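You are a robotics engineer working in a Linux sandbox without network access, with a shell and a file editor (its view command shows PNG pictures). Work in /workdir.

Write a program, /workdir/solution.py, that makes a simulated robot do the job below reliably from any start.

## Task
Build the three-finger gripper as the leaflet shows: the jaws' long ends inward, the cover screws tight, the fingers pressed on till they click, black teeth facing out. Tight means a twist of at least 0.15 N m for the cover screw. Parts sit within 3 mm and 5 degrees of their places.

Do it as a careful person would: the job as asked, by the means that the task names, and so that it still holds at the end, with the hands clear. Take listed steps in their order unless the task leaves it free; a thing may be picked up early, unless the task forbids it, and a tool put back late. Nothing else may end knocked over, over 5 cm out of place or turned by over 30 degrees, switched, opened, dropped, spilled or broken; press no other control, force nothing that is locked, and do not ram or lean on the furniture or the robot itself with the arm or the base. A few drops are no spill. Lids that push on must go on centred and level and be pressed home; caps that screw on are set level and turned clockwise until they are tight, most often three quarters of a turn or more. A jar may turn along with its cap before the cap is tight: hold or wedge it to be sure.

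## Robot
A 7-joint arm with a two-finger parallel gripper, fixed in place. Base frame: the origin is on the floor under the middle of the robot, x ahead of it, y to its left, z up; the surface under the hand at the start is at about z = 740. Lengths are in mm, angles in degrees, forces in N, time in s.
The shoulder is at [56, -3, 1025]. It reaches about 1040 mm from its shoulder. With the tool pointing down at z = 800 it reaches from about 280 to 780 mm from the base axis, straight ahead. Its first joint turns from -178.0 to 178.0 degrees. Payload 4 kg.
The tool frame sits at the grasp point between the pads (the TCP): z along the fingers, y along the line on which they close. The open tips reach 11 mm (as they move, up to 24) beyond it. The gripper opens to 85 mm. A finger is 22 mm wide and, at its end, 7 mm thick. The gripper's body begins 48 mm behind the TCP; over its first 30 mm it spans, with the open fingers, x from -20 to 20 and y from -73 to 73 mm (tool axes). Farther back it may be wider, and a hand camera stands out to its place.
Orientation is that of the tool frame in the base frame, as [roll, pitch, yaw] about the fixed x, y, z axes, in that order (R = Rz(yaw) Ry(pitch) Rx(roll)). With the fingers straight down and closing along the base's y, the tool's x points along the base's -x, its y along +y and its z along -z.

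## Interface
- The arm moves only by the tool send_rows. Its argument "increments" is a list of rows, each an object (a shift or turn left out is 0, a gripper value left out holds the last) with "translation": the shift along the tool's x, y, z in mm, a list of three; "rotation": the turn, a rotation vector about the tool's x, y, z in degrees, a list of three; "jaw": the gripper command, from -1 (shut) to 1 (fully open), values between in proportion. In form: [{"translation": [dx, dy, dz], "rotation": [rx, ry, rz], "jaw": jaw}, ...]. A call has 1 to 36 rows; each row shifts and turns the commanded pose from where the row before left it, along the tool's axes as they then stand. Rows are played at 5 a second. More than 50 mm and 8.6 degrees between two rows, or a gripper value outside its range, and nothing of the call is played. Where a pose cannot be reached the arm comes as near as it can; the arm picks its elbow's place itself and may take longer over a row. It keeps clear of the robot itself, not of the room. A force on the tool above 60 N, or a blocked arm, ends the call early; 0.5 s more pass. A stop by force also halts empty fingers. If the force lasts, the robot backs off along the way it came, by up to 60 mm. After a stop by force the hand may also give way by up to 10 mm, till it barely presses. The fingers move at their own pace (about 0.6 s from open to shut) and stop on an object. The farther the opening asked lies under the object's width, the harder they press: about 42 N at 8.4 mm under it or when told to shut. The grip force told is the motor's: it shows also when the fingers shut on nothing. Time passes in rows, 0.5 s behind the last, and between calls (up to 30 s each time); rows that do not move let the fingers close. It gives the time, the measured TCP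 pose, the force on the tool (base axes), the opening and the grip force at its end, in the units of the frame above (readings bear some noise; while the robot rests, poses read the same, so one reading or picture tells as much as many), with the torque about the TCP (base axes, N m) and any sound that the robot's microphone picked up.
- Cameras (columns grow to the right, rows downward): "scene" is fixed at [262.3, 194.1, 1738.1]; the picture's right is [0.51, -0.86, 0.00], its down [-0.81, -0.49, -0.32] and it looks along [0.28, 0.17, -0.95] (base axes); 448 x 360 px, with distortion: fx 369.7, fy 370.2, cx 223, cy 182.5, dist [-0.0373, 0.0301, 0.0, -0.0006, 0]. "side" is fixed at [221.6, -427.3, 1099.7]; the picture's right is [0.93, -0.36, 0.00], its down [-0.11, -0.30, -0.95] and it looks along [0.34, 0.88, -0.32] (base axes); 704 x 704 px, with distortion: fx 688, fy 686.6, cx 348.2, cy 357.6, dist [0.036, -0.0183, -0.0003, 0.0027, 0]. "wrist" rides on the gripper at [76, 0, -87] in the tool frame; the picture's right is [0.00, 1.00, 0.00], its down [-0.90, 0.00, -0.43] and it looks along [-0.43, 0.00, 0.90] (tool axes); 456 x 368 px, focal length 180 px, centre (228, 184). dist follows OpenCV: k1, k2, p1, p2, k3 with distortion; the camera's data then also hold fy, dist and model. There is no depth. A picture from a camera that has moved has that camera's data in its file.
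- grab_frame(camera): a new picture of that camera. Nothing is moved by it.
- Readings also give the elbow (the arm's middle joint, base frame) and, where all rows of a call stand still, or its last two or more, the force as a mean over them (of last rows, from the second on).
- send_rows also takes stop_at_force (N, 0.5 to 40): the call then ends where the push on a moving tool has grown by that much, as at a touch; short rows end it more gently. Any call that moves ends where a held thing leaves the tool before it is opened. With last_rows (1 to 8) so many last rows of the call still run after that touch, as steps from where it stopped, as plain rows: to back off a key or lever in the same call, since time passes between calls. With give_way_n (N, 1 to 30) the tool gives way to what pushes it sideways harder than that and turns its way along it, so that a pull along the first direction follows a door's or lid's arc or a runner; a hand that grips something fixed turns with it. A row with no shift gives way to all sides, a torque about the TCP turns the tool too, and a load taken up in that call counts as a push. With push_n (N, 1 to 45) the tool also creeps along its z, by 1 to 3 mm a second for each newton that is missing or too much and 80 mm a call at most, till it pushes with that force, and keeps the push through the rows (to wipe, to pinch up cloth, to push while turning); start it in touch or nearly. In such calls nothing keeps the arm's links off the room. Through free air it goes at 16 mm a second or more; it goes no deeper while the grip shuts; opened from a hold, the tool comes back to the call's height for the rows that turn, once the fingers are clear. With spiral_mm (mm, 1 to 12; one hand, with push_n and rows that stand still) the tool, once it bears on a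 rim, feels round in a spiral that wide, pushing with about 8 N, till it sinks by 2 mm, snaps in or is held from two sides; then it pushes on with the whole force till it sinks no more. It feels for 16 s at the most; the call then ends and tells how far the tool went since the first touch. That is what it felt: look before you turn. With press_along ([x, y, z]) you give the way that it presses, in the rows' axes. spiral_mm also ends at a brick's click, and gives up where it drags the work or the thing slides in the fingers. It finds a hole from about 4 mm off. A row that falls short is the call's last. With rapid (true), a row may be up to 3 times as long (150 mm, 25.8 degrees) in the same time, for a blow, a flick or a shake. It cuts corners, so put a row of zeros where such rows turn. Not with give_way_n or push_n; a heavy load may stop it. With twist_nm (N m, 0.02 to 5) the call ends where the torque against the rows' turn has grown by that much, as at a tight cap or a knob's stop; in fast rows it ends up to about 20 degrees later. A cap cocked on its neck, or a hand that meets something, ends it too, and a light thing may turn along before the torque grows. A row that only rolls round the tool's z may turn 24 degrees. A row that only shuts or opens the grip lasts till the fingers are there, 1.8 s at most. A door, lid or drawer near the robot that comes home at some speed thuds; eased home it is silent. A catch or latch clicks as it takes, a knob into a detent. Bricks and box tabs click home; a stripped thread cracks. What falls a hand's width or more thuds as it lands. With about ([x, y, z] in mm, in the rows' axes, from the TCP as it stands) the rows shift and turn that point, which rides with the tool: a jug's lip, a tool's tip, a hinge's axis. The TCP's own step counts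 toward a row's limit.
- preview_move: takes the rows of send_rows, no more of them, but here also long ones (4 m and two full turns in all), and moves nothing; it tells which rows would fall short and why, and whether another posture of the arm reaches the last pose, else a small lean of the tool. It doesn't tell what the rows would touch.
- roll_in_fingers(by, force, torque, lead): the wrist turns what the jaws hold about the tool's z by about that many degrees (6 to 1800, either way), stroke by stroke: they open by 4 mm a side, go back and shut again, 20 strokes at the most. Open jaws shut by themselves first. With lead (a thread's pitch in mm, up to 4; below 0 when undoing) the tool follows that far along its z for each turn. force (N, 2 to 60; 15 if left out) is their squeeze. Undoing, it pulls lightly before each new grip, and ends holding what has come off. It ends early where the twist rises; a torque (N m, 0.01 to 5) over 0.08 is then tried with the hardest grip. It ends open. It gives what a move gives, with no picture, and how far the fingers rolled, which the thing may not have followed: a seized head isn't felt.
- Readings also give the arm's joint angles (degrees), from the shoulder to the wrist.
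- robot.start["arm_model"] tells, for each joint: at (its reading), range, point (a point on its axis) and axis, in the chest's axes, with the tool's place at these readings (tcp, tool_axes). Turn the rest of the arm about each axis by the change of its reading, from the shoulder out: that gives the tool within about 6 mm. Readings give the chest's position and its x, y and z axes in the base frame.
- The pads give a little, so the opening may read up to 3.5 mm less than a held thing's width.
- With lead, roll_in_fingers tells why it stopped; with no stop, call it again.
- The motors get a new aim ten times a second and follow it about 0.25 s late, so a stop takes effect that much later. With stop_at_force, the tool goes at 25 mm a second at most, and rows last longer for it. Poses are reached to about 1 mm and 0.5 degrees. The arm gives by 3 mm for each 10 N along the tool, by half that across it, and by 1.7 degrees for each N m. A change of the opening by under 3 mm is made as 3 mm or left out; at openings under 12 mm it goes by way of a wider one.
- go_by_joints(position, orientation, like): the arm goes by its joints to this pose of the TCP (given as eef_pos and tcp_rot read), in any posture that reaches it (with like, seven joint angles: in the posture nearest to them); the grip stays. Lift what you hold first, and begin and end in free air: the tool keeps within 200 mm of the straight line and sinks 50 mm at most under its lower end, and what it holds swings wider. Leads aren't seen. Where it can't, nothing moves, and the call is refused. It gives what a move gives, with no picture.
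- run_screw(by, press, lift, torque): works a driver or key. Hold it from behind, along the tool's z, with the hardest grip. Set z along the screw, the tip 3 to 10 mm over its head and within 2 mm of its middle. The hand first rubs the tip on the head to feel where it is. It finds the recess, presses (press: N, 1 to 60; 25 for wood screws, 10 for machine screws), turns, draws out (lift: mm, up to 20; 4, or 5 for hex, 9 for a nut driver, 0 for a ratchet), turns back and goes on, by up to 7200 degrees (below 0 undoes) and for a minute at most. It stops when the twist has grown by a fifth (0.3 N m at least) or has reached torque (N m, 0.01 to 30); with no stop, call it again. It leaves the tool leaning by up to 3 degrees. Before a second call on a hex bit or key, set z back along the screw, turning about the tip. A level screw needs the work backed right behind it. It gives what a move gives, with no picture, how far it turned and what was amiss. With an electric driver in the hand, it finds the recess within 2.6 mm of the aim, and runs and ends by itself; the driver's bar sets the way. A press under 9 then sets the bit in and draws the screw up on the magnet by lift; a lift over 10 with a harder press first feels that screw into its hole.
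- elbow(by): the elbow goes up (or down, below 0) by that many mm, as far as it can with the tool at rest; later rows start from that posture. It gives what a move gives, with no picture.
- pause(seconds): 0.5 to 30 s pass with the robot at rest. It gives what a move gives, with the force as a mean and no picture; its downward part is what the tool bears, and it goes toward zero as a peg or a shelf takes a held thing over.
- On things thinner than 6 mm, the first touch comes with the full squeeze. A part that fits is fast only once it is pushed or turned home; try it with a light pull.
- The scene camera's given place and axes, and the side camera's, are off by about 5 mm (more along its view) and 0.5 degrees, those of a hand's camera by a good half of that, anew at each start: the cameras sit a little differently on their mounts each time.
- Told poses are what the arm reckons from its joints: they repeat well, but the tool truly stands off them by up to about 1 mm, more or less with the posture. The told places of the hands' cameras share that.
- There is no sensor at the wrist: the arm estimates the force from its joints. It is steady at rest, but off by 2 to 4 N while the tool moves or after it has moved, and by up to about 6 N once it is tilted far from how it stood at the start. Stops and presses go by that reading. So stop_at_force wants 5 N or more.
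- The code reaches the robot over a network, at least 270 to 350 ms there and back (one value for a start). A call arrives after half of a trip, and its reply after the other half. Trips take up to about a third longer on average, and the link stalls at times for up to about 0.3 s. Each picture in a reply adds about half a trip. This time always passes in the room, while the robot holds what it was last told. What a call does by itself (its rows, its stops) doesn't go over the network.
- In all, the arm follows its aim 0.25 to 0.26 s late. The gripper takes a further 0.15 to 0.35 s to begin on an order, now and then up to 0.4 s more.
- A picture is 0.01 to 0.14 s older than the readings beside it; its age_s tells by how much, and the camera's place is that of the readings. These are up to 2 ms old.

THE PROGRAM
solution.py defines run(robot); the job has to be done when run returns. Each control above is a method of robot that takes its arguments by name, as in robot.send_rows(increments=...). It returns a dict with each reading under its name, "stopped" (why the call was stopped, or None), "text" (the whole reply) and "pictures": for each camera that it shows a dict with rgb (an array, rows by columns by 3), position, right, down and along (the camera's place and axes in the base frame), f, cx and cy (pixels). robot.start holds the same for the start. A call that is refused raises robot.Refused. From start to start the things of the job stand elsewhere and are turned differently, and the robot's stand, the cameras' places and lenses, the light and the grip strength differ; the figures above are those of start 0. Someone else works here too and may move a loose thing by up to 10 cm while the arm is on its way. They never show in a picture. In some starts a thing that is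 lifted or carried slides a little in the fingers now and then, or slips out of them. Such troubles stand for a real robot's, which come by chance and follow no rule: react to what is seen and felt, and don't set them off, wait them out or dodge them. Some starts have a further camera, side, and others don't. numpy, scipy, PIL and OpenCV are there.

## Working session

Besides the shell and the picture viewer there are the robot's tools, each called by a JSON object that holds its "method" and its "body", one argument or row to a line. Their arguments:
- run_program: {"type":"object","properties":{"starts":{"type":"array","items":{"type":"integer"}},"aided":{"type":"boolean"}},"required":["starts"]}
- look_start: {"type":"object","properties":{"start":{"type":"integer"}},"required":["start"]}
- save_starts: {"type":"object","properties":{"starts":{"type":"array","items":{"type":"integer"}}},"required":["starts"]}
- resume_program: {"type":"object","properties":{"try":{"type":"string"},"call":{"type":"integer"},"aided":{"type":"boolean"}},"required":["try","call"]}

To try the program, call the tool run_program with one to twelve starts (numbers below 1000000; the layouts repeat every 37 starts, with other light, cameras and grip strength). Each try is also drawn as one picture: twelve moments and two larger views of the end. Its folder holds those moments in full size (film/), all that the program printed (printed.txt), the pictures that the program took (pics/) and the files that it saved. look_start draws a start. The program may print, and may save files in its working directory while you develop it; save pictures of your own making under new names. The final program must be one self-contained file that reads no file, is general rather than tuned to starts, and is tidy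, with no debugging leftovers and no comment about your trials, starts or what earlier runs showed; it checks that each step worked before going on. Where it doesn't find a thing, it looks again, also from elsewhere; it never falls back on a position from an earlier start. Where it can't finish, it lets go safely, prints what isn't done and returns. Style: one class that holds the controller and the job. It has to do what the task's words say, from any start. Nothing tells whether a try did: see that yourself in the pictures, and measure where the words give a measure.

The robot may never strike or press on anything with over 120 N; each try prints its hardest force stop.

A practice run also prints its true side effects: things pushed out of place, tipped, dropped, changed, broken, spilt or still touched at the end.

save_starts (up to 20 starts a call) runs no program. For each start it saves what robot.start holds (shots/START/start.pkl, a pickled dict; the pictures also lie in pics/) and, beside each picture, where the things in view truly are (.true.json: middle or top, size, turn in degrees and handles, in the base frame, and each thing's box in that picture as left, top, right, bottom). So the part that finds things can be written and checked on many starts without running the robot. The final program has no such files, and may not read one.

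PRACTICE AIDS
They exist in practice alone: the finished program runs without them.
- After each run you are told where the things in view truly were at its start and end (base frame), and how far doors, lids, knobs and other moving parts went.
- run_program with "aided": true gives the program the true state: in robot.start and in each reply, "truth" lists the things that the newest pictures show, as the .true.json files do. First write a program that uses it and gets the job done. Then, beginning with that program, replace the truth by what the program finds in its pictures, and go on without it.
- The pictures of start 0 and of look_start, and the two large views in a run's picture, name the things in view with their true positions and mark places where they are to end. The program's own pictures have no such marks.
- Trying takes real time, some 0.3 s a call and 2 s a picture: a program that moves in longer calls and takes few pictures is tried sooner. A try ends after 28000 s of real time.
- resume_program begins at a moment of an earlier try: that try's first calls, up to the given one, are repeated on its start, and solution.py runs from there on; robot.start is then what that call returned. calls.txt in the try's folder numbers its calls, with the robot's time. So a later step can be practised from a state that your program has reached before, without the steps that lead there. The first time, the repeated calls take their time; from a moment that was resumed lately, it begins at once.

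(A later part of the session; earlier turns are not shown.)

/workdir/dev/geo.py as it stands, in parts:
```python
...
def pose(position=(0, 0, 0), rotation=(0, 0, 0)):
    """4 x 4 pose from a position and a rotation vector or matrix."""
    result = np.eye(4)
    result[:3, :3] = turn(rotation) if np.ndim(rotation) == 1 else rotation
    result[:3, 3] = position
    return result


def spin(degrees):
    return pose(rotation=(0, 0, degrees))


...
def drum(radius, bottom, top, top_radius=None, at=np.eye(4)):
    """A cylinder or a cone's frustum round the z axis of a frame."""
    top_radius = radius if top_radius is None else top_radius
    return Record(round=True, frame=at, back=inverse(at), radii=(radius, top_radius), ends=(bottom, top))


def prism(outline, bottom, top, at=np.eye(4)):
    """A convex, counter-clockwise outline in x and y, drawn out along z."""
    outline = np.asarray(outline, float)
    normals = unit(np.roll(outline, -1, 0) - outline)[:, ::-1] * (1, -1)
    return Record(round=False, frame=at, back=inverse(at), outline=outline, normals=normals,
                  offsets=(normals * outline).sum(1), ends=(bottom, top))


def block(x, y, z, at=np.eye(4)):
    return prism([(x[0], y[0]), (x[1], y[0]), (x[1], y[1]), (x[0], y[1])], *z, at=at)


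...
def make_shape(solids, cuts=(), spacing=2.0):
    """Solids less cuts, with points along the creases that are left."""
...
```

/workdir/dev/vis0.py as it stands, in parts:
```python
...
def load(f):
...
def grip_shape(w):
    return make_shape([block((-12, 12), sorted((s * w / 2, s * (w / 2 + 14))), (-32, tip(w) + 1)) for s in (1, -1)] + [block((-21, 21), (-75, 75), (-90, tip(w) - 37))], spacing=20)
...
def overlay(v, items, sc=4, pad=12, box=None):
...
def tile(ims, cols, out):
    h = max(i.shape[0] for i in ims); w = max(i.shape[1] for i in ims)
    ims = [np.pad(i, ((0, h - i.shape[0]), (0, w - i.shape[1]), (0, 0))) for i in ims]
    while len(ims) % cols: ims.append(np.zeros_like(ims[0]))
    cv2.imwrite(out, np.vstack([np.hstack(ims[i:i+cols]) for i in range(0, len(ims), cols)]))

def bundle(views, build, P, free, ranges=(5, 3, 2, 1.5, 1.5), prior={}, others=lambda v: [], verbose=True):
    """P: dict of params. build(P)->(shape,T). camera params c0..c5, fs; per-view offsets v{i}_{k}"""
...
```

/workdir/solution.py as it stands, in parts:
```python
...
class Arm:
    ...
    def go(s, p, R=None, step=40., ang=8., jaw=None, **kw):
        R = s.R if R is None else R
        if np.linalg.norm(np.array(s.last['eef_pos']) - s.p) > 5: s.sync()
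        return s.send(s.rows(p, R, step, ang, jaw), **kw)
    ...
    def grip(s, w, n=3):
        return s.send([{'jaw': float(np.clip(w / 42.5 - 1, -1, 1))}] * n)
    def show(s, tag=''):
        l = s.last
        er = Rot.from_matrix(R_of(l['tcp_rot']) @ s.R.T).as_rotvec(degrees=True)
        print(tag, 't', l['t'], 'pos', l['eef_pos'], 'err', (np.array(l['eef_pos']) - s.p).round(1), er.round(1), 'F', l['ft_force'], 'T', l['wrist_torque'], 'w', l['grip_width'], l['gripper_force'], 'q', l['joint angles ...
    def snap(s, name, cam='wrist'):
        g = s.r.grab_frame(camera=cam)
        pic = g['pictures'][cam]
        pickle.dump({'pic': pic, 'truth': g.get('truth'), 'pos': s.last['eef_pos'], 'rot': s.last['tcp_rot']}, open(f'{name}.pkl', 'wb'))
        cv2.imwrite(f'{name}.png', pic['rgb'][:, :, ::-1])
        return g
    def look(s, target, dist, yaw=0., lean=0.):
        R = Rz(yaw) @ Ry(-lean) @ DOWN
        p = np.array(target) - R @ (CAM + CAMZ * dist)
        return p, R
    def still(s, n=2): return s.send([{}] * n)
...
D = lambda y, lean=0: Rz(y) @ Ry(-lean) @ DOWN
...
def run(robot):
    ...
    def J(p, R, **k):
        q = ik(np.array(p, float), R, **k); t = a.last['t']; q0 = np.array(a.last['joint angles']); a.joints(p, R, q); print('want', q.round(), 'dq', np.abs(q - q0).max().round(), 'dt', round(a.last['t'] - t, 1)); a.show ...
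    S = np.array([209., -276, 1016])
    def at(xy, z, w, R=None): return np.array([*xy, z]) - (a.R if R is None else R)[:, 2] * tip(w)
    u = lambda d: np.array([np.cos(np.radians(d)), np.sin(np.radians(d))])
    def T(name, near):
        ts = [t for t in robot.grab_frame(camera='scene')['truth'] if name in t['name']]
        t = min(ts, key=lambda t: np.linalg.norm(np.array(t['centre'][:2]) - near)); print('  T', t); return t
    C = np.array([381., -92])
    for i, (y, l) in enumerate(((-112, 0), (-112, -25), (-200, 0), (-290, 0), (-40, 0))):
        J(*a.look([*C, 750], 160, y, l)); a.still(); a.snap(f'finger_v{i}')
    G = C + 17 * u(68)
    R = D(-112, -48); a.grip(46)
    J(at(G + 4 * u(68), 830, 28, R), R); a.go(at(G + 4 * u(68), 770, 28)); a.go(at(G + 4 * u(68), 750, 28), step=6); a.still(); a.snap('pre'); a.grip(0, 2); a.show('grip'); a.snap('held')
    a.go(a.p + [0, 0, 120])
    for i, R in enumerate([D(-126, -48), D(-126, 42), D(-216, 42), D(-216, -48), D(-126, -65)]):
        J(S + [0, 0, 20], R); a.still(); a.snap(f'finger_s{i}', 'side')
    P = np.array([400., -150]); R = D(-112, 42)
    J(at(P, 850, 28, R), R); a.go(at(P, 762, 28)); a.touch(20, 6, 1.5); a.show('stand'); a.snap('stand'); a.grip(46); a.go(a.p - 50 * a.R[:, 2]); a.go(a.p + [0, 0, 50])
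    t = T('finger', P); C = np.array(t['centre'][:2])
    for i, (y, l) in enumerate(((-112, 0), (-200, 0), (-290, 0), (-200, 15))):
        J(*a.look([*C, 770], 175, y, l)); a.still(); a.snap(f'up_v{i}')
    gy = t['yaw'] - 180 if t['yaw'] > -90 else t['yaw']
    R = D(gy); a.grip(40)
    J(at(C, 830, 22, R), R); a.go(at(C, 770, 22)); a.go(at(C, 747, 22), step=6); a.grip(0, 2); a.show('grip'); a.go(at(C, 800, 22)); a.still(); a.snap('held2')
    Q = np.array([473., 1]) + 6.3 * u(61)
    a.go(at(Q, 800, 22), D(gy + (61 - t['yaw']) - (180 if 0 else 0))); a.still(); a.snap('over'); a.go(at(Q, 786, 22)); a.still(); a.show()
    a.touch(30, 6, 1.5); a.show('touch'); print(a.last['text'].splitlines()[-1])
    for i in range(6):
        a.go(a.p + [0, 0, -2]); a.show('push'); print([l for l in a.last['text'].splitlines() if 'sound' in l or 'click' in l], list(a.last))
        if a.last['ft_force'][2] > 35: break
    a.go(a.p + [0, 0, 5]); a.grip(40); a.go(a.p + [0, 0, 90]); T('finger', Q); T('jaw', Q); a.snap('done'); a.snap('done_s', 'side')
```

View /workdir/view/a.png

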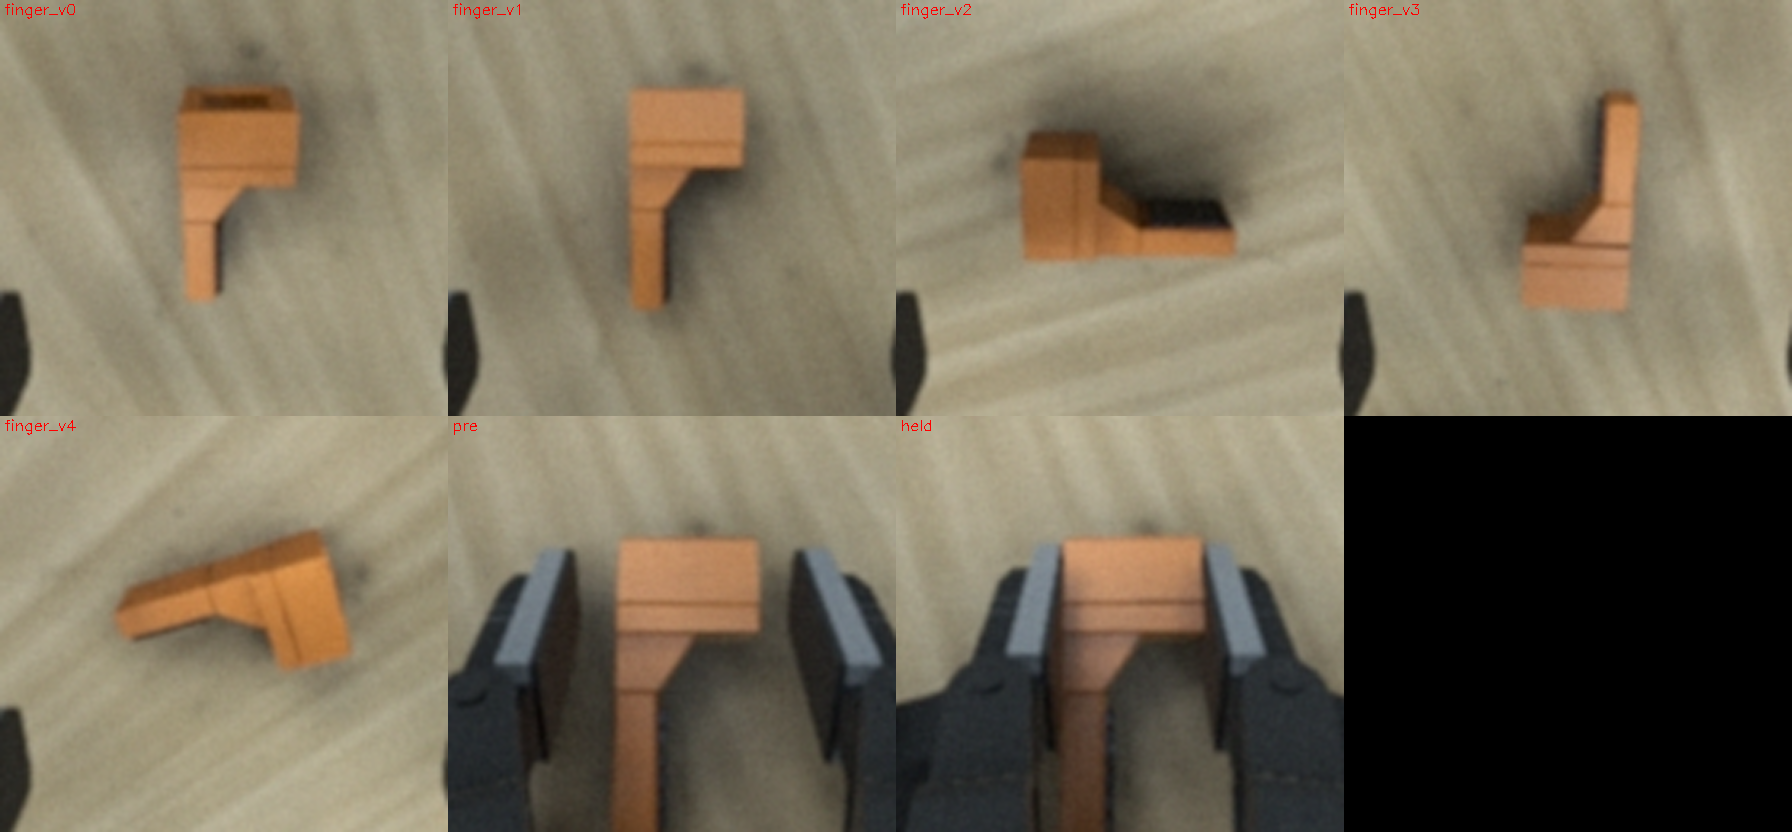

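```bash
cd /workdir; python3 - <<'E'
s=open('solution.py').read()
a=s.index("    C = np.array([381., -92])"); b=s.index("    P = np.array([400., -150])")
s=s[:a]+'''    C = np.array([381., -92]); R = D(-112, -48)
    J([400, -90, 900], D(-112))
    for k in range(4):
        t = T('finger', C); C = np.array(t['centre'][:2]); y = t['yaw']
        G = C + 21 * u(y + 90); R = D(y - 90, -48)
        a.go(at(G, 830, 28, R), R, jaw=46 / 42.5 - 1); a.go(at(G, 770, 28)); a.go(at(G, 750, 28), step=6); a.grip(0, 2); a.show('grip')
        a.go(a.p + [0, 0, 100], step=20); a.show('lift')
        if not a.last['stopped']: break
    for i, R in enumerate([D(-126, -48), D(-126, 42), D(-216, 42), D(-126, 42), D(-126, -65)]):
        a.go(S + [0, 0, 20], R); a.still(); a.snap(f'finger_s{i}', 'side'); a.show()
'''+s[b:]
s=s.replace("J(at(P, 850, 28, R), R)","a.go(at(P, 850, 28, R), R)").replace("J(*a.look([*C, 770], 175, y, l))","a.go(*a.look([*C, 770], 175, y, l))").replace("((-112, 0), (-200, 0), (-290, 0), (-200, 15))","((-112, 0), (-200, 0), (-290, 0), (-200, 15))").replace("J(at(C, 830, 22, R), R)","a.go(at(C, 830, 22, R), R)")
s=s.replace("gy = t['yaw'] - 180 if t['yaw'] > -90 else t['yaw']","gy = t['yaw'] - 180")
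open('solution.py','w').write(s)
E
cd dev; cat > m3.py <<'E'
from vis0 import *
G=grip_shape(85); oth=lambda v:[(G,v.tool,1)]
cams=[f'c{k}' for k in range(6)]
prior={**{f'c{k}':(0,3) for k in range(3)},**{f'c{k}':(0,0.3) for k in range(3,6)}}
pr=lambda P:print({k:round(float(v),2) for k,v in P.items()})
vs=[load(f'../runs/009_start19/finger_v{i}.pkl') for i in range(5)]
XZ=pose(rotation=(90,0,0))
def build(P):
    sol=[block((-14,14),(-11,11),(0,P['h'])),prism([(P['xb'],P['h']),(P['gx'],P['h']),(P['xt'],P['gz']),(P['xb'],P['gz'])],-P['w'],P['w'],XZ),block((P['xb'],P['xt']),(-P['w'],P['w']),(P['gz'],56)),
         block((P['xt'],P['te']),(-P['tw'],P['tw']),(P['t0'],P['t1']))]
    cuts=[block((-P['sx'],P['sx']),(-P['sy'],P['sy']),(0,14))]
    return make_shape(sol,cuts,1.5), pose((P['x'],P['y'],751.0),(0,0,P['a']))@pose((0,0,0),(93,0,0))@pose((0,0,-20))
P=dict(x=381+8*0.375,y=-92+8*0.927,a=-22,h=20,xb=-14,gx=1,xt=-6,gz=30,w=9,te=-4.3,tw=7.5,t0=31,t1=55,sx=9,sy=7)
bundle(vs,build,P,['x','y','a']+cams,(7,6,5,4,3,2),prior,oth);pr(P)
bundle(vs,build,P,list(P),(2,2,1.5,1.5),prior,oth);pr(P)
s,T=build(P); ims=[overlay(v,[(s,T,oth(v))],5,box=90) for v in vs[:4]]
# cover
vs=[load(f'../runs/007_start0/cover_v{i}.pkl') for i in range(2)]+[load(f'../runs/005_start0/h{i}.pkl') for i in ()]
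def build(P):
    cuts=[drum(P['r'],0,20)]
    for k in range(3): cuts+=[block((P['w0'],P['w1']),(-P['ww'],P['ww']),(0,6),spin(120*k)),drum(P['hr'],0,6,at=spin(120*k+60)@pose((P['hR'],0,0)))]
    return make_shape([drum(P['R'],0,6),drum(P['hub'],6,20)],cuts),pose((P['x'],P['y'],740),(0,0,P['a']))
P=dict(x=421,y=49,a=51,R=60,hub=15,r=7.7,w0=31,w1=53,ww=7,hr=4.7,hR=44,c0=-3.1,c1=-3.2,c2=2.8,c3=-.1,c4=.1,c5=-.25)
bundle(vs,build,P,['x','y','a'],(4,3,2),prior,oth);pr(P)
bundle(vs,build,P,[k for k in P if k not in cams]+['c2'],(2,2,1.5,1.5),prior,oth);pr(P)
s,T=build(P); ims+=[overlay(v,[(s,T,oth(v))],3,box=150) for v in vs]
# rack
vs=[load(f'../runs/008_start0/screw{i}_table.pkl') for i in range(2)]+[load('../runs/004_start0/rack.pkl'),load('../runs/004_start0/leaf5.pkl')]
def build(P):
    return make_shape([block((-P['w'],P['w']),(P['y0'],P['y1']),(0,P['h'])),block((-P['fw'],P['fw']),(P['f0'],P['f1']),(0,3))]+[drum(6.5,P['h'],44,at=pose((0,y,0))) for y in (0,-36)]),pose((P['x'],P['y'],740),(0,0,P['a']))
P=dict(x=700,y=106,a=0,w=13,y0=-120,y1=58,h=36,fw=13,f0=-138,f1=76,c0=-3.1,c1=-3.2,c2=2.8,c3=-.1,c4=.1,c5=-.25)
bundle(vs,build,P,[k for k in P if k not in cams],(5,4,3,2,2,1.5),prior,oth);pr(P)
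s,T=build(P); ims+=[overlay(v,[(s,T,oth(v))],3,box=150) for v in vs[1:3]]
tile(ims,4,'../view/a.png')
E
python3 m3.py | grep x
```

```text
{'x': 384.23, 'y': -84.77, 'a': -21.92, 'h': 20.0, 'xb': -14.0, 'gx': 1.0, 'xt': -6.0, 'gz': 30.0, 'w': 9.0, 'te': -4.3, 'tw': 7.5, 't0': 31.0, 't1': 55.0, 'sx': 9.0, 'sy': 7.0, 'c0': -2.45, 'c1': 2.86, 'c2': 0.94, 'c3': 0.16, 'c4': -0.19, 'c5': -0.01}
{'x': 384.16, 'y': -85.02, 'a': -21.88, 'h': 19.06, 'xb': -14.07, 'gx': 2.1, 'xt': -6.1, 'gz': 30.44, 'w': 8.28, 'te': -3.87, 'tw': 7.67, 't0': 29.69, 't1': 54.21, 'sx': 9.07, 'sy': 7.58, 'c0': -2.59, 'c1': 2.33, 'c2': 1.95, 'c3': 0.04, 'c4': -0.14, 'c5': 0.0}
{'x': 420.88, 'y': 48.86, 'a': 51.0, 'R': 60.0, 'hub': 15.0, 'r': 7.7, 'w0': 31.0, 'w1': 53.0, 'ww': 7.0, 'hr': 4.7, 'hR': 44.0, 'c0': -3.1, 'c1': -3.2, 'c2': 2.8, 'c3': -0.1, 'c4': 0.1, 'c5': -0.25}
{'x': 420.6, 'y': 48.76, 'a': 51.02, 'R': 61.24, 'hub': 14.34, 'r': 7.59, 'w0': 31.48, 'w1': 54.64, 'ww': 7.46, 'hr': 4.83, 'hR': 45.2, 'c0': -3.1, 'c1': -3.2, 'c2': 1.06, 'c3': -0.1, 'c4': 0.1, 'c5': -0.25}
{'x': 699.07, 'y': 105.09, 'a': 0.1, 'w': 14.3, 'y0': -113.87, 'y1': 61.42, 'h': 34.08, 'fw': 13.6, 'f0': -132.27, 'f1': 75.67, 'c0': -3.1, 'c1': -3.2, 'c2': 2.8, 'c3': -0.1, 'c4': 0.1, 'c5': -0.25}
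```

{"method": "run_program", "body": {
  "starts": [19],
  "aided": true
}}

```text
start 19: the program ran to its end; ended at 135 s after 81 calls; force stops 0; side effects: none; picture: runs/010_start19/film.png
truly, at the start (base frame, mm): gripper piston middle [703.0, 404.0, 772.0], turned -5.0 degrees; bronze gland ring middle [412.0, 212.0, 744.0], turned -79.0 degrees; wedge cone middle [408.0, 495.0, 747.0], turned -42.0 degrees; gripper cover middle [652.0, 561.0, 750.0], turned 140.0 degrees; base jaw middle [736.0, 168.0, 757.0], turned 37.0 degrees; base jaw middle [437.0, 150.0, 757.0], turned 164.0 degrees; base jaw middle [473.0, 1.0, 757.0], turned 61.0 degrees; gripper finger middle [577.0, 103.0, 750.0], turned 99.0 degrees; cover screw middle [700.0, 42.0, 773.0], turned -90.0 degrees; gripper finger middle [541.0, -118.0, 750.0], turned 139.0 degrees; cover screw middle [700.0, 6.0, 773.0], turned -90.0 degrees; gripper finger middle [381.0, -92.0, 750.0], turned -22.0 degrees; cover screw middle [700.0, -30.0, 773.0], turned -90.0 degrees; yellow t-handle hex key middle [700.0, -92.0, 800.0], turned -180.0 degrees
truly, at the end (base frame, mm): gripper piston middle [703.0, 404.0, 772.0], turned -5.0 degrees; bronze gland ring middle [412.0, 212.0, 744.0], turned -79.0 degrees; wedge cone middle [408.0, 495.0, 747.0], turned -42.0 degrees; gripper cover middle [652.0, 561.0, 750.0], turned 140.0 degrees; base jaw middle [736.0, 168.0, 757.0], turned 37.0 degrees; base jaw middle [437.0, 150.0, 757.0], turned 164.0 degrees; base jaw middle [390.0, -43.0, 757.0], turned 59.0 degrees; gripper finger middle [577.0, 103.0, 750.0], turned 99.0 degrees; cover screw middle [700.0, 42.0, 773.0], turned -90.0 degrees; gripper finger middle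 [541.0, -118.0, 750.0], turned 139.0 degrees; cover screw middle [700.0, 6.0, 773.0], turned -90.0 degrees; gripper finger middle [359.0, -174.0, 750.0], turned 75.0 degrees; cover screw middle [700.0, -30.0, 773.0], turned -90.0 degrees; yellow t-handle hex key middle [700.0, -92.0, 800.0], turned -180.0 degrees
_force', 'wrist_torque', 'grip_width', 'gripper_force', 'joint angles', 'elbow', "joints allow a turn about the tool's z of", 'chest position', 'chest axes', 'truth', 'pictures']
push t 124.9 pos [477.0, 6.6, 774.8] err [ 0.9  0.1 -0.8] [ 0.3 -0.1 -0.1] F [-0.2, -0.1, 0.8] T [0.11, -0.09, -0.12] w 0.0 28.9 q [-8.0, 39.0, -12.4, 111.6, 14.9, 30.8, 46.4]
[] ['stopped', 'text', 't', 'eef_pos', 'tcp_rot', 'ft_force', 'wrist_torque', 'grip_width', 'gripper_force', 'joint angles', 'elbow', "joints allow a turn about the tool's z of", 'chest position', 'chest axes', 'truth', 'pictures']
push t 126.0 pos [477.2, 6.7, 772.5] err [ 1.1  0.2 -1.1] [ 0.3 -0.1 -0.1] F [-0.6, -0.2, 0.4] T [0.09, -0.02, 0.07] w 0.0 28.7 q [-8.0, 39.2, -12.3, 111.7, 15.0, 30.4, 46.3]
[] ['stopped', 'text', 't', 'eef_pos', 'tcp_rot', 'ft_force', 'wrist_torque', 'grip_width', 'gripper_force', 'joint angles', 'elbow', "joints allow a turn about the tool's z of", 'chest position', 'chest axes', 'truth', 'pictures']
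push t 127.0 pos [477.1, 6.8, 770.5] err [ 1.   0.3 -1.1] [ 0.3 -0.1 -0.1] F [-0.8, -0.8, 0.8] T [0.26, -0.18, 0.01] w 0.0 29.1 q [-7.9, 39.4, -12.2, 111.7, 15.1, 30.1, 46.2]
[] ['stopped', 'text', 't', 'eef_pos', 'tcp_rot', 'ft_force', 'wrist_torque', 'grip_width', 'gripper_force', 'joint angles', 'elbow', "joints allow a turn about the tool's z of", 'chest position', 'chest axes', 'truth', 'pictures']
push t 128.0 pos [476.5, 6.0, 768.4] err [ 0.4 -0.5 -1.2] [ 0.2 -0.1 -0.1] F [-0.9, 0.2, 1.0] T [0.1, -0.18, 0.02] w 0.0 29.0 q [-7.9, 39.7, -12.1, 111.9, 15.2, 29.8, 46.2]
[] ['stopped', 'text', 't', 'eef_pos', 'tcp_rot', 'ft_force', 'wrist_torque', 'grip_width', 'gripper_force', 'joint angles', 'elbow', "joints allow a turn about the tool's z of", 'chest position', 'chest axes', 'truth', 'pictures']
push t 129.0 pos [476.7, 6.0, 766.5] err [ 0.6 -0.5 -1.1] [ 0.2 -0.1 -0.1] F [-1.9, -0.6, 1.4] T [0.12, -0.44, 0.02] w 0.0 29.0 q [-7.8, 39.9, -11.9, 111.9, 15.3, 29.5, 46.1]
[] ['stopped', 'text', 't', 'eef_pos', 'tcp_rot', 'ft_force', 'wrist_torque', 'grip_width', 'gripper_force', 'joint angles', 'elbow', "joints allow a turn about the tool's z of", 'chest position', 'chest axes', 'truth', 'pictures']
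  T {'name': 'gripper finger', 'centre': [577.0, 103.0, 750.0], 'size': [28.0, 22.0, 56.0], 'yaw': 99.0, 'tilt': 93, 'foot_top_z': [738.0, 763.0]}
  T {'name': 'base jaw', 'centre': [390.0, -43.0, 757.0], 'size': [39.0, 18.0, 34.0], 'yaw': 59.0, 'tilt': 0, 'foot_top_z': [740.0, 774.0]}
```

View /workdir/view/a.png

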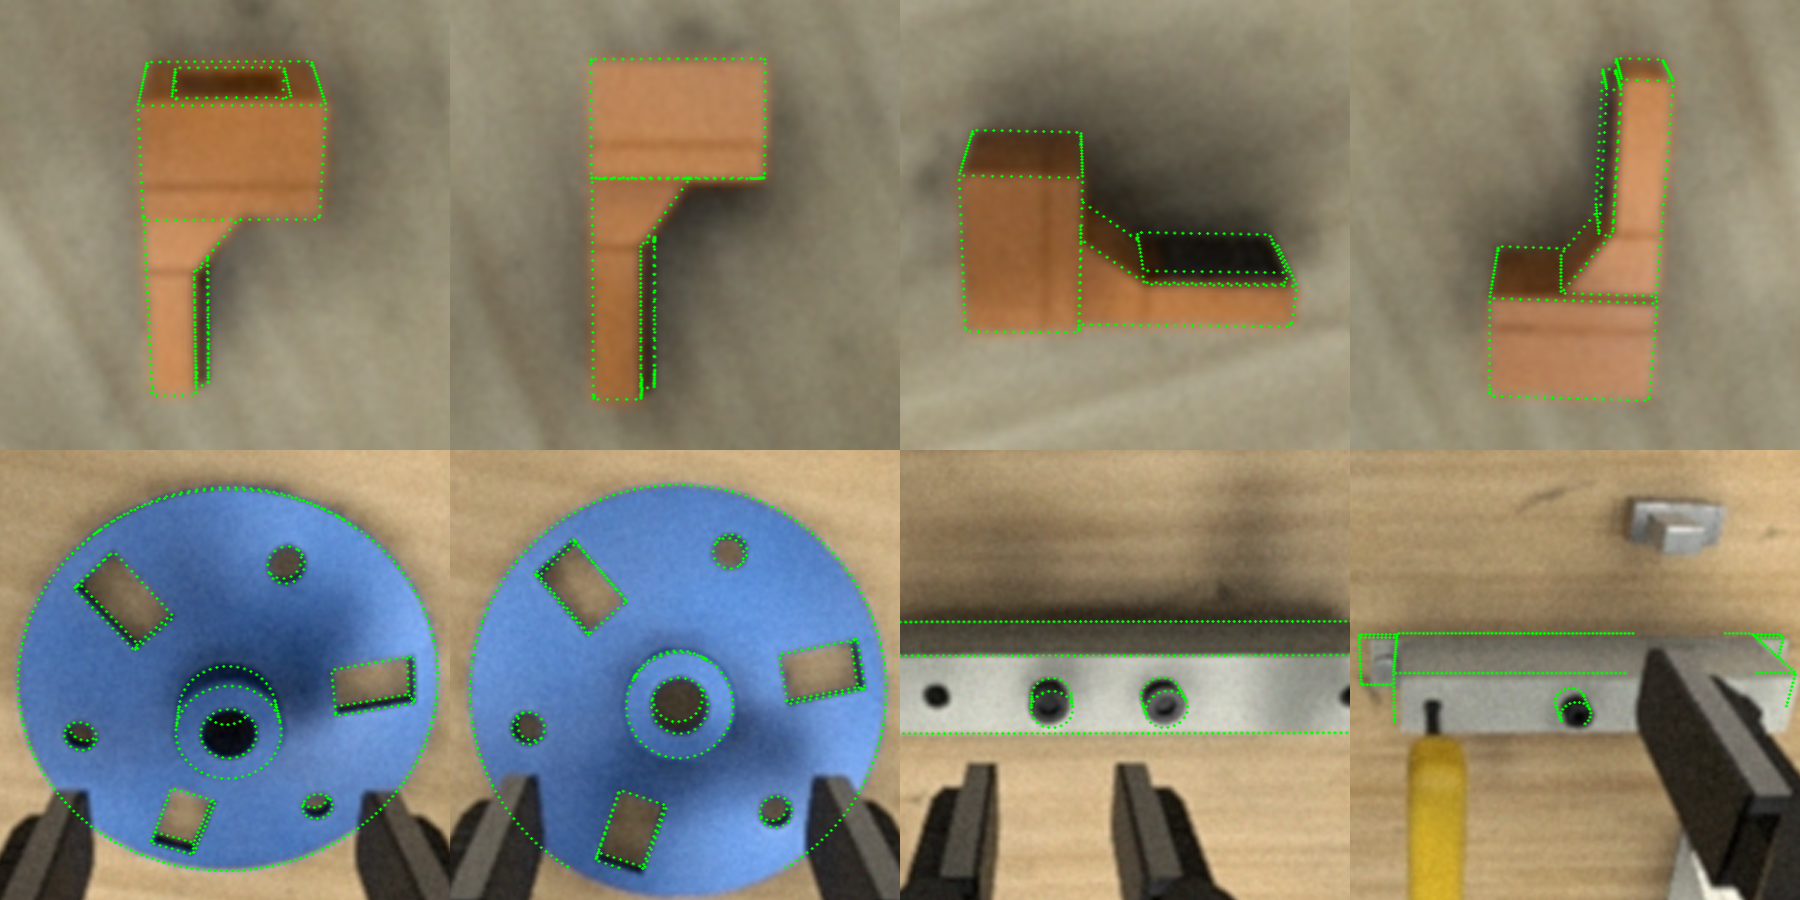

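```bash
cd /workdir; ls; ls dev runs; cat runs/010_start19/printed.txt | cut -c1-400 | tail -60; ls runs/010_start19
```

```text
dev
pics
runs
shots
solution.py
start0
view
dev:
geo.py
kin.py
lib0.py
m1.py
m2.py
m3.py
mosaic.py
mosaic2.py
stats.py
tile.py
vis0.py

runs:
002_start1
004_start0
005_start0
006_start0
007_start0
008_start0
009_start19
010_start19
want [-15.  17.   0. 116.   0.  46.  83.] dq 230.0 dt 12.4
J t 12.4 pos [399.7, -90.1, 899.5] err [-0.3 -0.1 -0.5] [-0.   0.2 -0.1] F [-0.5, -0.8, 1.4] T [0.25, -0.08, 0.01] w 85.0 0.0 q [-15.6, 17.4, -0.8, 116.3, 0.4, 46.5, 82.4]
  T {'name': 'gripper finger', 'centre': [381.0, -92.0, 750.0], 'size': [28.0, 22.0, 56.0], 'yaw': -22.0, 'tilt': 93, 'foot_top_z': [738.0, 763.0]}
grip t 20.0 pos [382.7, -88.4, 766.0] err [0.3 0.2 0.4] [-0.1 -0.1 -0. ] F [-0.4, -0.2, 3.5] T [-0.05, -0.4, 0.0] w 28.1 36.1 q [-72.3, 57.3, -28.8, 117.9, -28.9, 37.5, 145.9]
STOP stopped in row 5: the held thing left the tool; the commanded pose is now the measured one
lift t 21.9 pos [382.3, -88.4, 866.1] err [0. 0. 0.] [0. 0. 0.] F [1.7, -1.6, 2.3] T [-0.06, 0.03, 0.47] w 0.0 29.1 q [-73.7, 41.8, -30.8, 118.0, -30.2, 50.5, 138.7]
  T {'name': 'gripper finger', 'centre': [398.0, -112.0, 748.0], 'size': [28.0, 22.0, 56.0], 'yaw': -23.0, 'tilt': 117, 'foot_top_z': [723.0, 774.0]}
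grip t 29.2 pos [400.1, -107.6, 766.7] err [0.7 1.  1.1] [ 0.2 -0.1  0.2] F [1.0, -0.5, 5.5] T [0.14, -0.19, 0.23] w 24.6 33.3 q [-71.6, 57.8, -28.3, 113.4, -28.1, 40.7, 143.5]
STOP stopped in row 3: the held thing left the tool; the commanded pose is now the measured one
lift t 30.5 pos [399.3, -108.5, 819.8] err [0. 0. 0.] [0. 0. 0.] F [0.0, -1.5, 0.8] T [0.25, -0.32, 0.05] w 0.0 27.1 q [-71.8, 49.6, -28.7, 114.2, -29.3, 46.7, 140.3]
  T {'name': 'gripper finger', 'centre': [356.0, -130.0, 748.0], 'size': [28.0, 22.0, 56.0], 'yaw': 46.0, 'tilt': 117, 'foot_top_z': [723.0, 774.0]}
STOP stopped in row 1: the held thing left the tool; the commanded pose is now the measured one
grip t 38.2 pos [353.1, -126.4, 766.3] err [0. 0. 0.] [0. 0. 0.] F [0.2, -1.3, 1.9] T [0.23, -0.11, -0.08] w 24.6 34.0 q [-47.6, 64.4, -27.8, 85.2, 10.2, 81.5, 153.8]
lift t 40.0 pos [353.3, -127.1, 866.7] err [ 0.2 -0.7  0.4] [-0.1 -0.1 -0.1] F [-1.0, -0.8, 0.0] T [-0.06, -0.23, -0.02] w 19.9 33.7 q [-49.3, 54.2, -31.1, 85.1, 6.8, 91.4, 152.5]
 t 44.5 pos [209.2, -276.7, 1035.7] err [ 0.2 -0.7 -0.3] [-0.1  0.1 -0.1] F [0.7, -0.4, 0.8] T [0.19, -0.23, 0.29] w 19.9 33.8 q [-99.3, 28.1, -16.2, 92.7, -23.5, 97.1, 141.3]
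 t 49.5 pos [209.2, -276.3, 1035.9] err [ 0.2 -0.3 -0.1] [ 0.1 -0.1 -0.3] F [-1.7, -1.5, -0.7] T [-0.11, -0.09, -0.16] w 19.9 33.8 q [-51.6, 6.3, -32.0, 119.0, 44.7, 76.0, 53.7]
 t 54.5 pos [209.6, -277.1, 1035.4] err [ 0.6 -1.1 -0.6] [ 0.1 -0.  -0.1] F [0.3, -0.9, 1.0] T [-0.22, -0.21, 0.1] w 19.5 34.6 q [-57.9, 31.9, -10.3, 80.6, 13.5, 109.3, 10.8]
 t 59.4 pos [209.5, -276.3, 1035.6] err [ 0.5 -0.3 -0.4] [ 0.2  0.1 -0.1] F [-0.1, -0.8, -1.6] T [0.03, 0.1, -0.23] w 19.5 34.2 q [-50.9, 6.4, -31.2, 119.0, 44.7, 76.0, 54.0]
 t 64.9 pos [209.0, -277.1, 1036.2] err [ 0.  -1.1  0.2] [ 0.   0.2 -0.1] F [0.5, 0.5, 0.6] T [0.25, -0.28, -0.04] w 19.5 34.5 q [-100.1, 38.3, -13.1, 90.0, -29.4, 106.0, 145.7]
STOP stopped in row 12: the force on the tool changed by as much as was asked; the commanded pose now lies on the row's line, as far along as the tool got
stand t 74.4 pos [406.3, -136.5, 765.1] err [0. 0. 0.] [0. 0. 0.] F [-1.2, 1.3, -0.1] T [-0.25, -0.07, 0.11] w 19.1 34.9 q [10.5, 50.4, 4.7, 110.5, 43.2, 51.1, 23.9]
  T {'name': 'gripper finger', 'centre': [353.0, -172.0, 750.0], 'size': [28.0, 22.0, 56.0], 'yaw': 73.0, 'tilt': 93, 'foot_top_z': [738.0, 763.0]}
STOP stopped in row 1: the held thing left the tool; the commanded pose is now the measured one
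grip t 108.9 pos [348.2, -170.9, 782.7] err [0. 0. 0.] [0. 0. 0.] F [-2.8, 0.9, 7.2] T [-0.04, -0.01, -0.25] w 0.0 29.5 q [-40.6, 32.9, -14.4, 125.4, 21.1, 25.2, 81.9]
 t 118.0 pos [476.2, 6.7, 809.0] err [ 0.1  0.2 -0.6] [ 0.2 -0.2 -0.1] F [0.3, -1.9, 1.8] T [0.17, -0.11, -0.12] w 0.0 28.9 q [-9.3, 34.8, -14.1, 110.5, 13.4, 36.0, 47.7]
touch t 122.9 pos [477.1, 6.6, 778.9] err [ 1.   0.1 -0.7] [ 0.1 -0.2 -0.1] F [0.0, -0.5, 1.4] T [0.08, -0.01, 0.07] w 0.0 29.0 q [-8.2, 38.4, -12.6, 111.5, 14.7, 31.4, 46.5]
chest axes: [[1.0, 0.0, 0.0], [0.0, 1.0, 0.0], [0.0, 0.0, 1.0]]
push t 123.9 pos [477.2, 6.7, 776.6] err [ 1.1  0.2 -1. ] [ 0.3 -0.1 -0.1] F [-0.9, -0.1, 1.4] T [-0.12, -0.26, 0.03] w 0.0 28.8 q [-8.1, 38.7, -12.5, 111.6, 14.8, 31.1, 46.4]
[] ['stopped', 'text', 't', 'eef_pos', 'tcp_rot', 'ft_force', 'wrist_torque', 'grip_width', 'gripper_force', 'joint angles', 'elbow', "joints allow a turn about the tool's z of", 'chest position', 'chest axes', 'truth', 'pictures']
push t 124.9 pos [477.0, 6.6, 774.8] err [ 0.9  0.1 -0.8] [ 0.3 -0.1 -0.1] F [-0.2, -0.1, 0.8] T [0.11, -0.09, -0.12] w 0.0 28.9 q [-8.0, 39.0, -12.4, 111.6, 14.9, 30.8, 46.4]
[] ['stopped', 'text', 't', 'eef_pos', 'tcp_rot', 'ft_force', 'wrist_torque', 'grip_width', 'gripper_force', 'joint angles', 'elbow', "joints allow a turn about the tool's z of", 'chest position', 'chest axes', 'truth', 'pictures']
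push t 126.0 pos [477.2, 6.7, 772.5] err [ 1.1  0.2 -1.1] [ 0.3 -0.1 -0.1] F [-0.6, -0.2, 0.4] T [0.09, -0.02, 0.07] w 0.0 28.7 q [-8.0, 39.2, -12.3, 111.7, 15.0, 30.4, 46.3]
[] ['stopped', 'text', 't', 'eef_pos', 'tcp_rot', 'ft_force', 'wrist_torque', 'grip_width', 'gripper_force', 'joint angles', 'elbow', "joints allow a turn about the tool's z of", 'chest position', 'chest axes', 'truth', 'pictures']
push t 127.0 pos [477.1, 6.8, 770.5] err [ 1.   0.3 -1.1] [ 0.3 -0.1 -0.1] F [-0.8, -0.8, 0.8] T [0.26, -0.18, 0.01] w 0.0 29.1 q [-7.9, 39.4, -12.2, 111.7, 15.1, 30.1, 46.2]
[] ['stopped', 'text', 't', 'eef_pos', 'tcp_rot', 'ft_force', 'wrist_torque', 'grip_width', 'gripper_force', 'joint angles', 'elbow', "joints allow a turn about the tool's z of", 'chest position', 'chest axes', 'truth', 'pictures']
push t 128.0 pos [476.5, 6.0, 768.4] err [ 0.4 -0.5 -1.2] [ 0.2 -0.1 -0.1] F [-0.9, 0.2, 1.0] T [0.1, -0.18, 0.02] w 0.0 29.0 q [-7.9, 39.7, -12.1, 111.9, 15.2, 29.8, 46.2]
[] ['stopped', 'text', 't', 'eef_pos', 'tcp_rot', 'ft_force', 'wrist_torque', 'grip_width', 'gripper_force', 'joint angles', 'elbow', "joints allow a turn about the tool's z of", 'chest position', 'chest axes', 'truth', 'pictures']
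push t 129.0 pos [476.7, 6.0, 766.5] err [ 0.6 -0.5 -1.1] [ 0.2 -0.1 -0.1] F [-1.9, -0.6, 1.4] T [0.12, -0.44, 0.02] w 0.0 29.0 q [-7.8, 39.9, -11.9, 111.9, 15.3, 29.5, 46.1]
[] ['stopped', 'text', 't', 'eef_pos', 'tcp_rot', 'ft_force', 'wrist_torque', 'grip_width', 'gripper_force', 'joint angles', 'elbow', "joints allow a turn about the tool's z of", 'chest position', 'chest axes', 'truth', 'pictures']
  T {'name': 'gripper finger', 'centre': [577.0, 103.0, 750.0], 'size': [28.0, 22.0, 56.0], 'yaw': 99.0, 'tilt': 93, 'foot_top_z': [738.0, 763.0]}
  T {'name': 'base jaw', 'centre': [390.0, -43.0, 757.0], 'size': [39.0, 18.0, 34.0], 'yaw': 59.0, 'tilt': 0, 'foot_top_z': [740.0, 774.0]}
calls.txt
done.pkl
done.png
done_s.pkl
done_s.png
film
film.png
finger_s0.pkl
finger_s0.png
finger_s1.pkl
finger_s1.png
finger_s2.pkl
finger_s2.png
finger_s3.pkl
finger_s3.png
finger_s4.pkl
finger_s4.png
held2.pkl
held2.png
over.pkl
over.png
pics
printed.txt
solution.py
stand.pkl
stand.png
up_v0.pkl
up_v0.png
up_v1.pkl
up_v1.png
up_v2.pkl
up_v2.png
up_v3.pkl
up_v3.png
```

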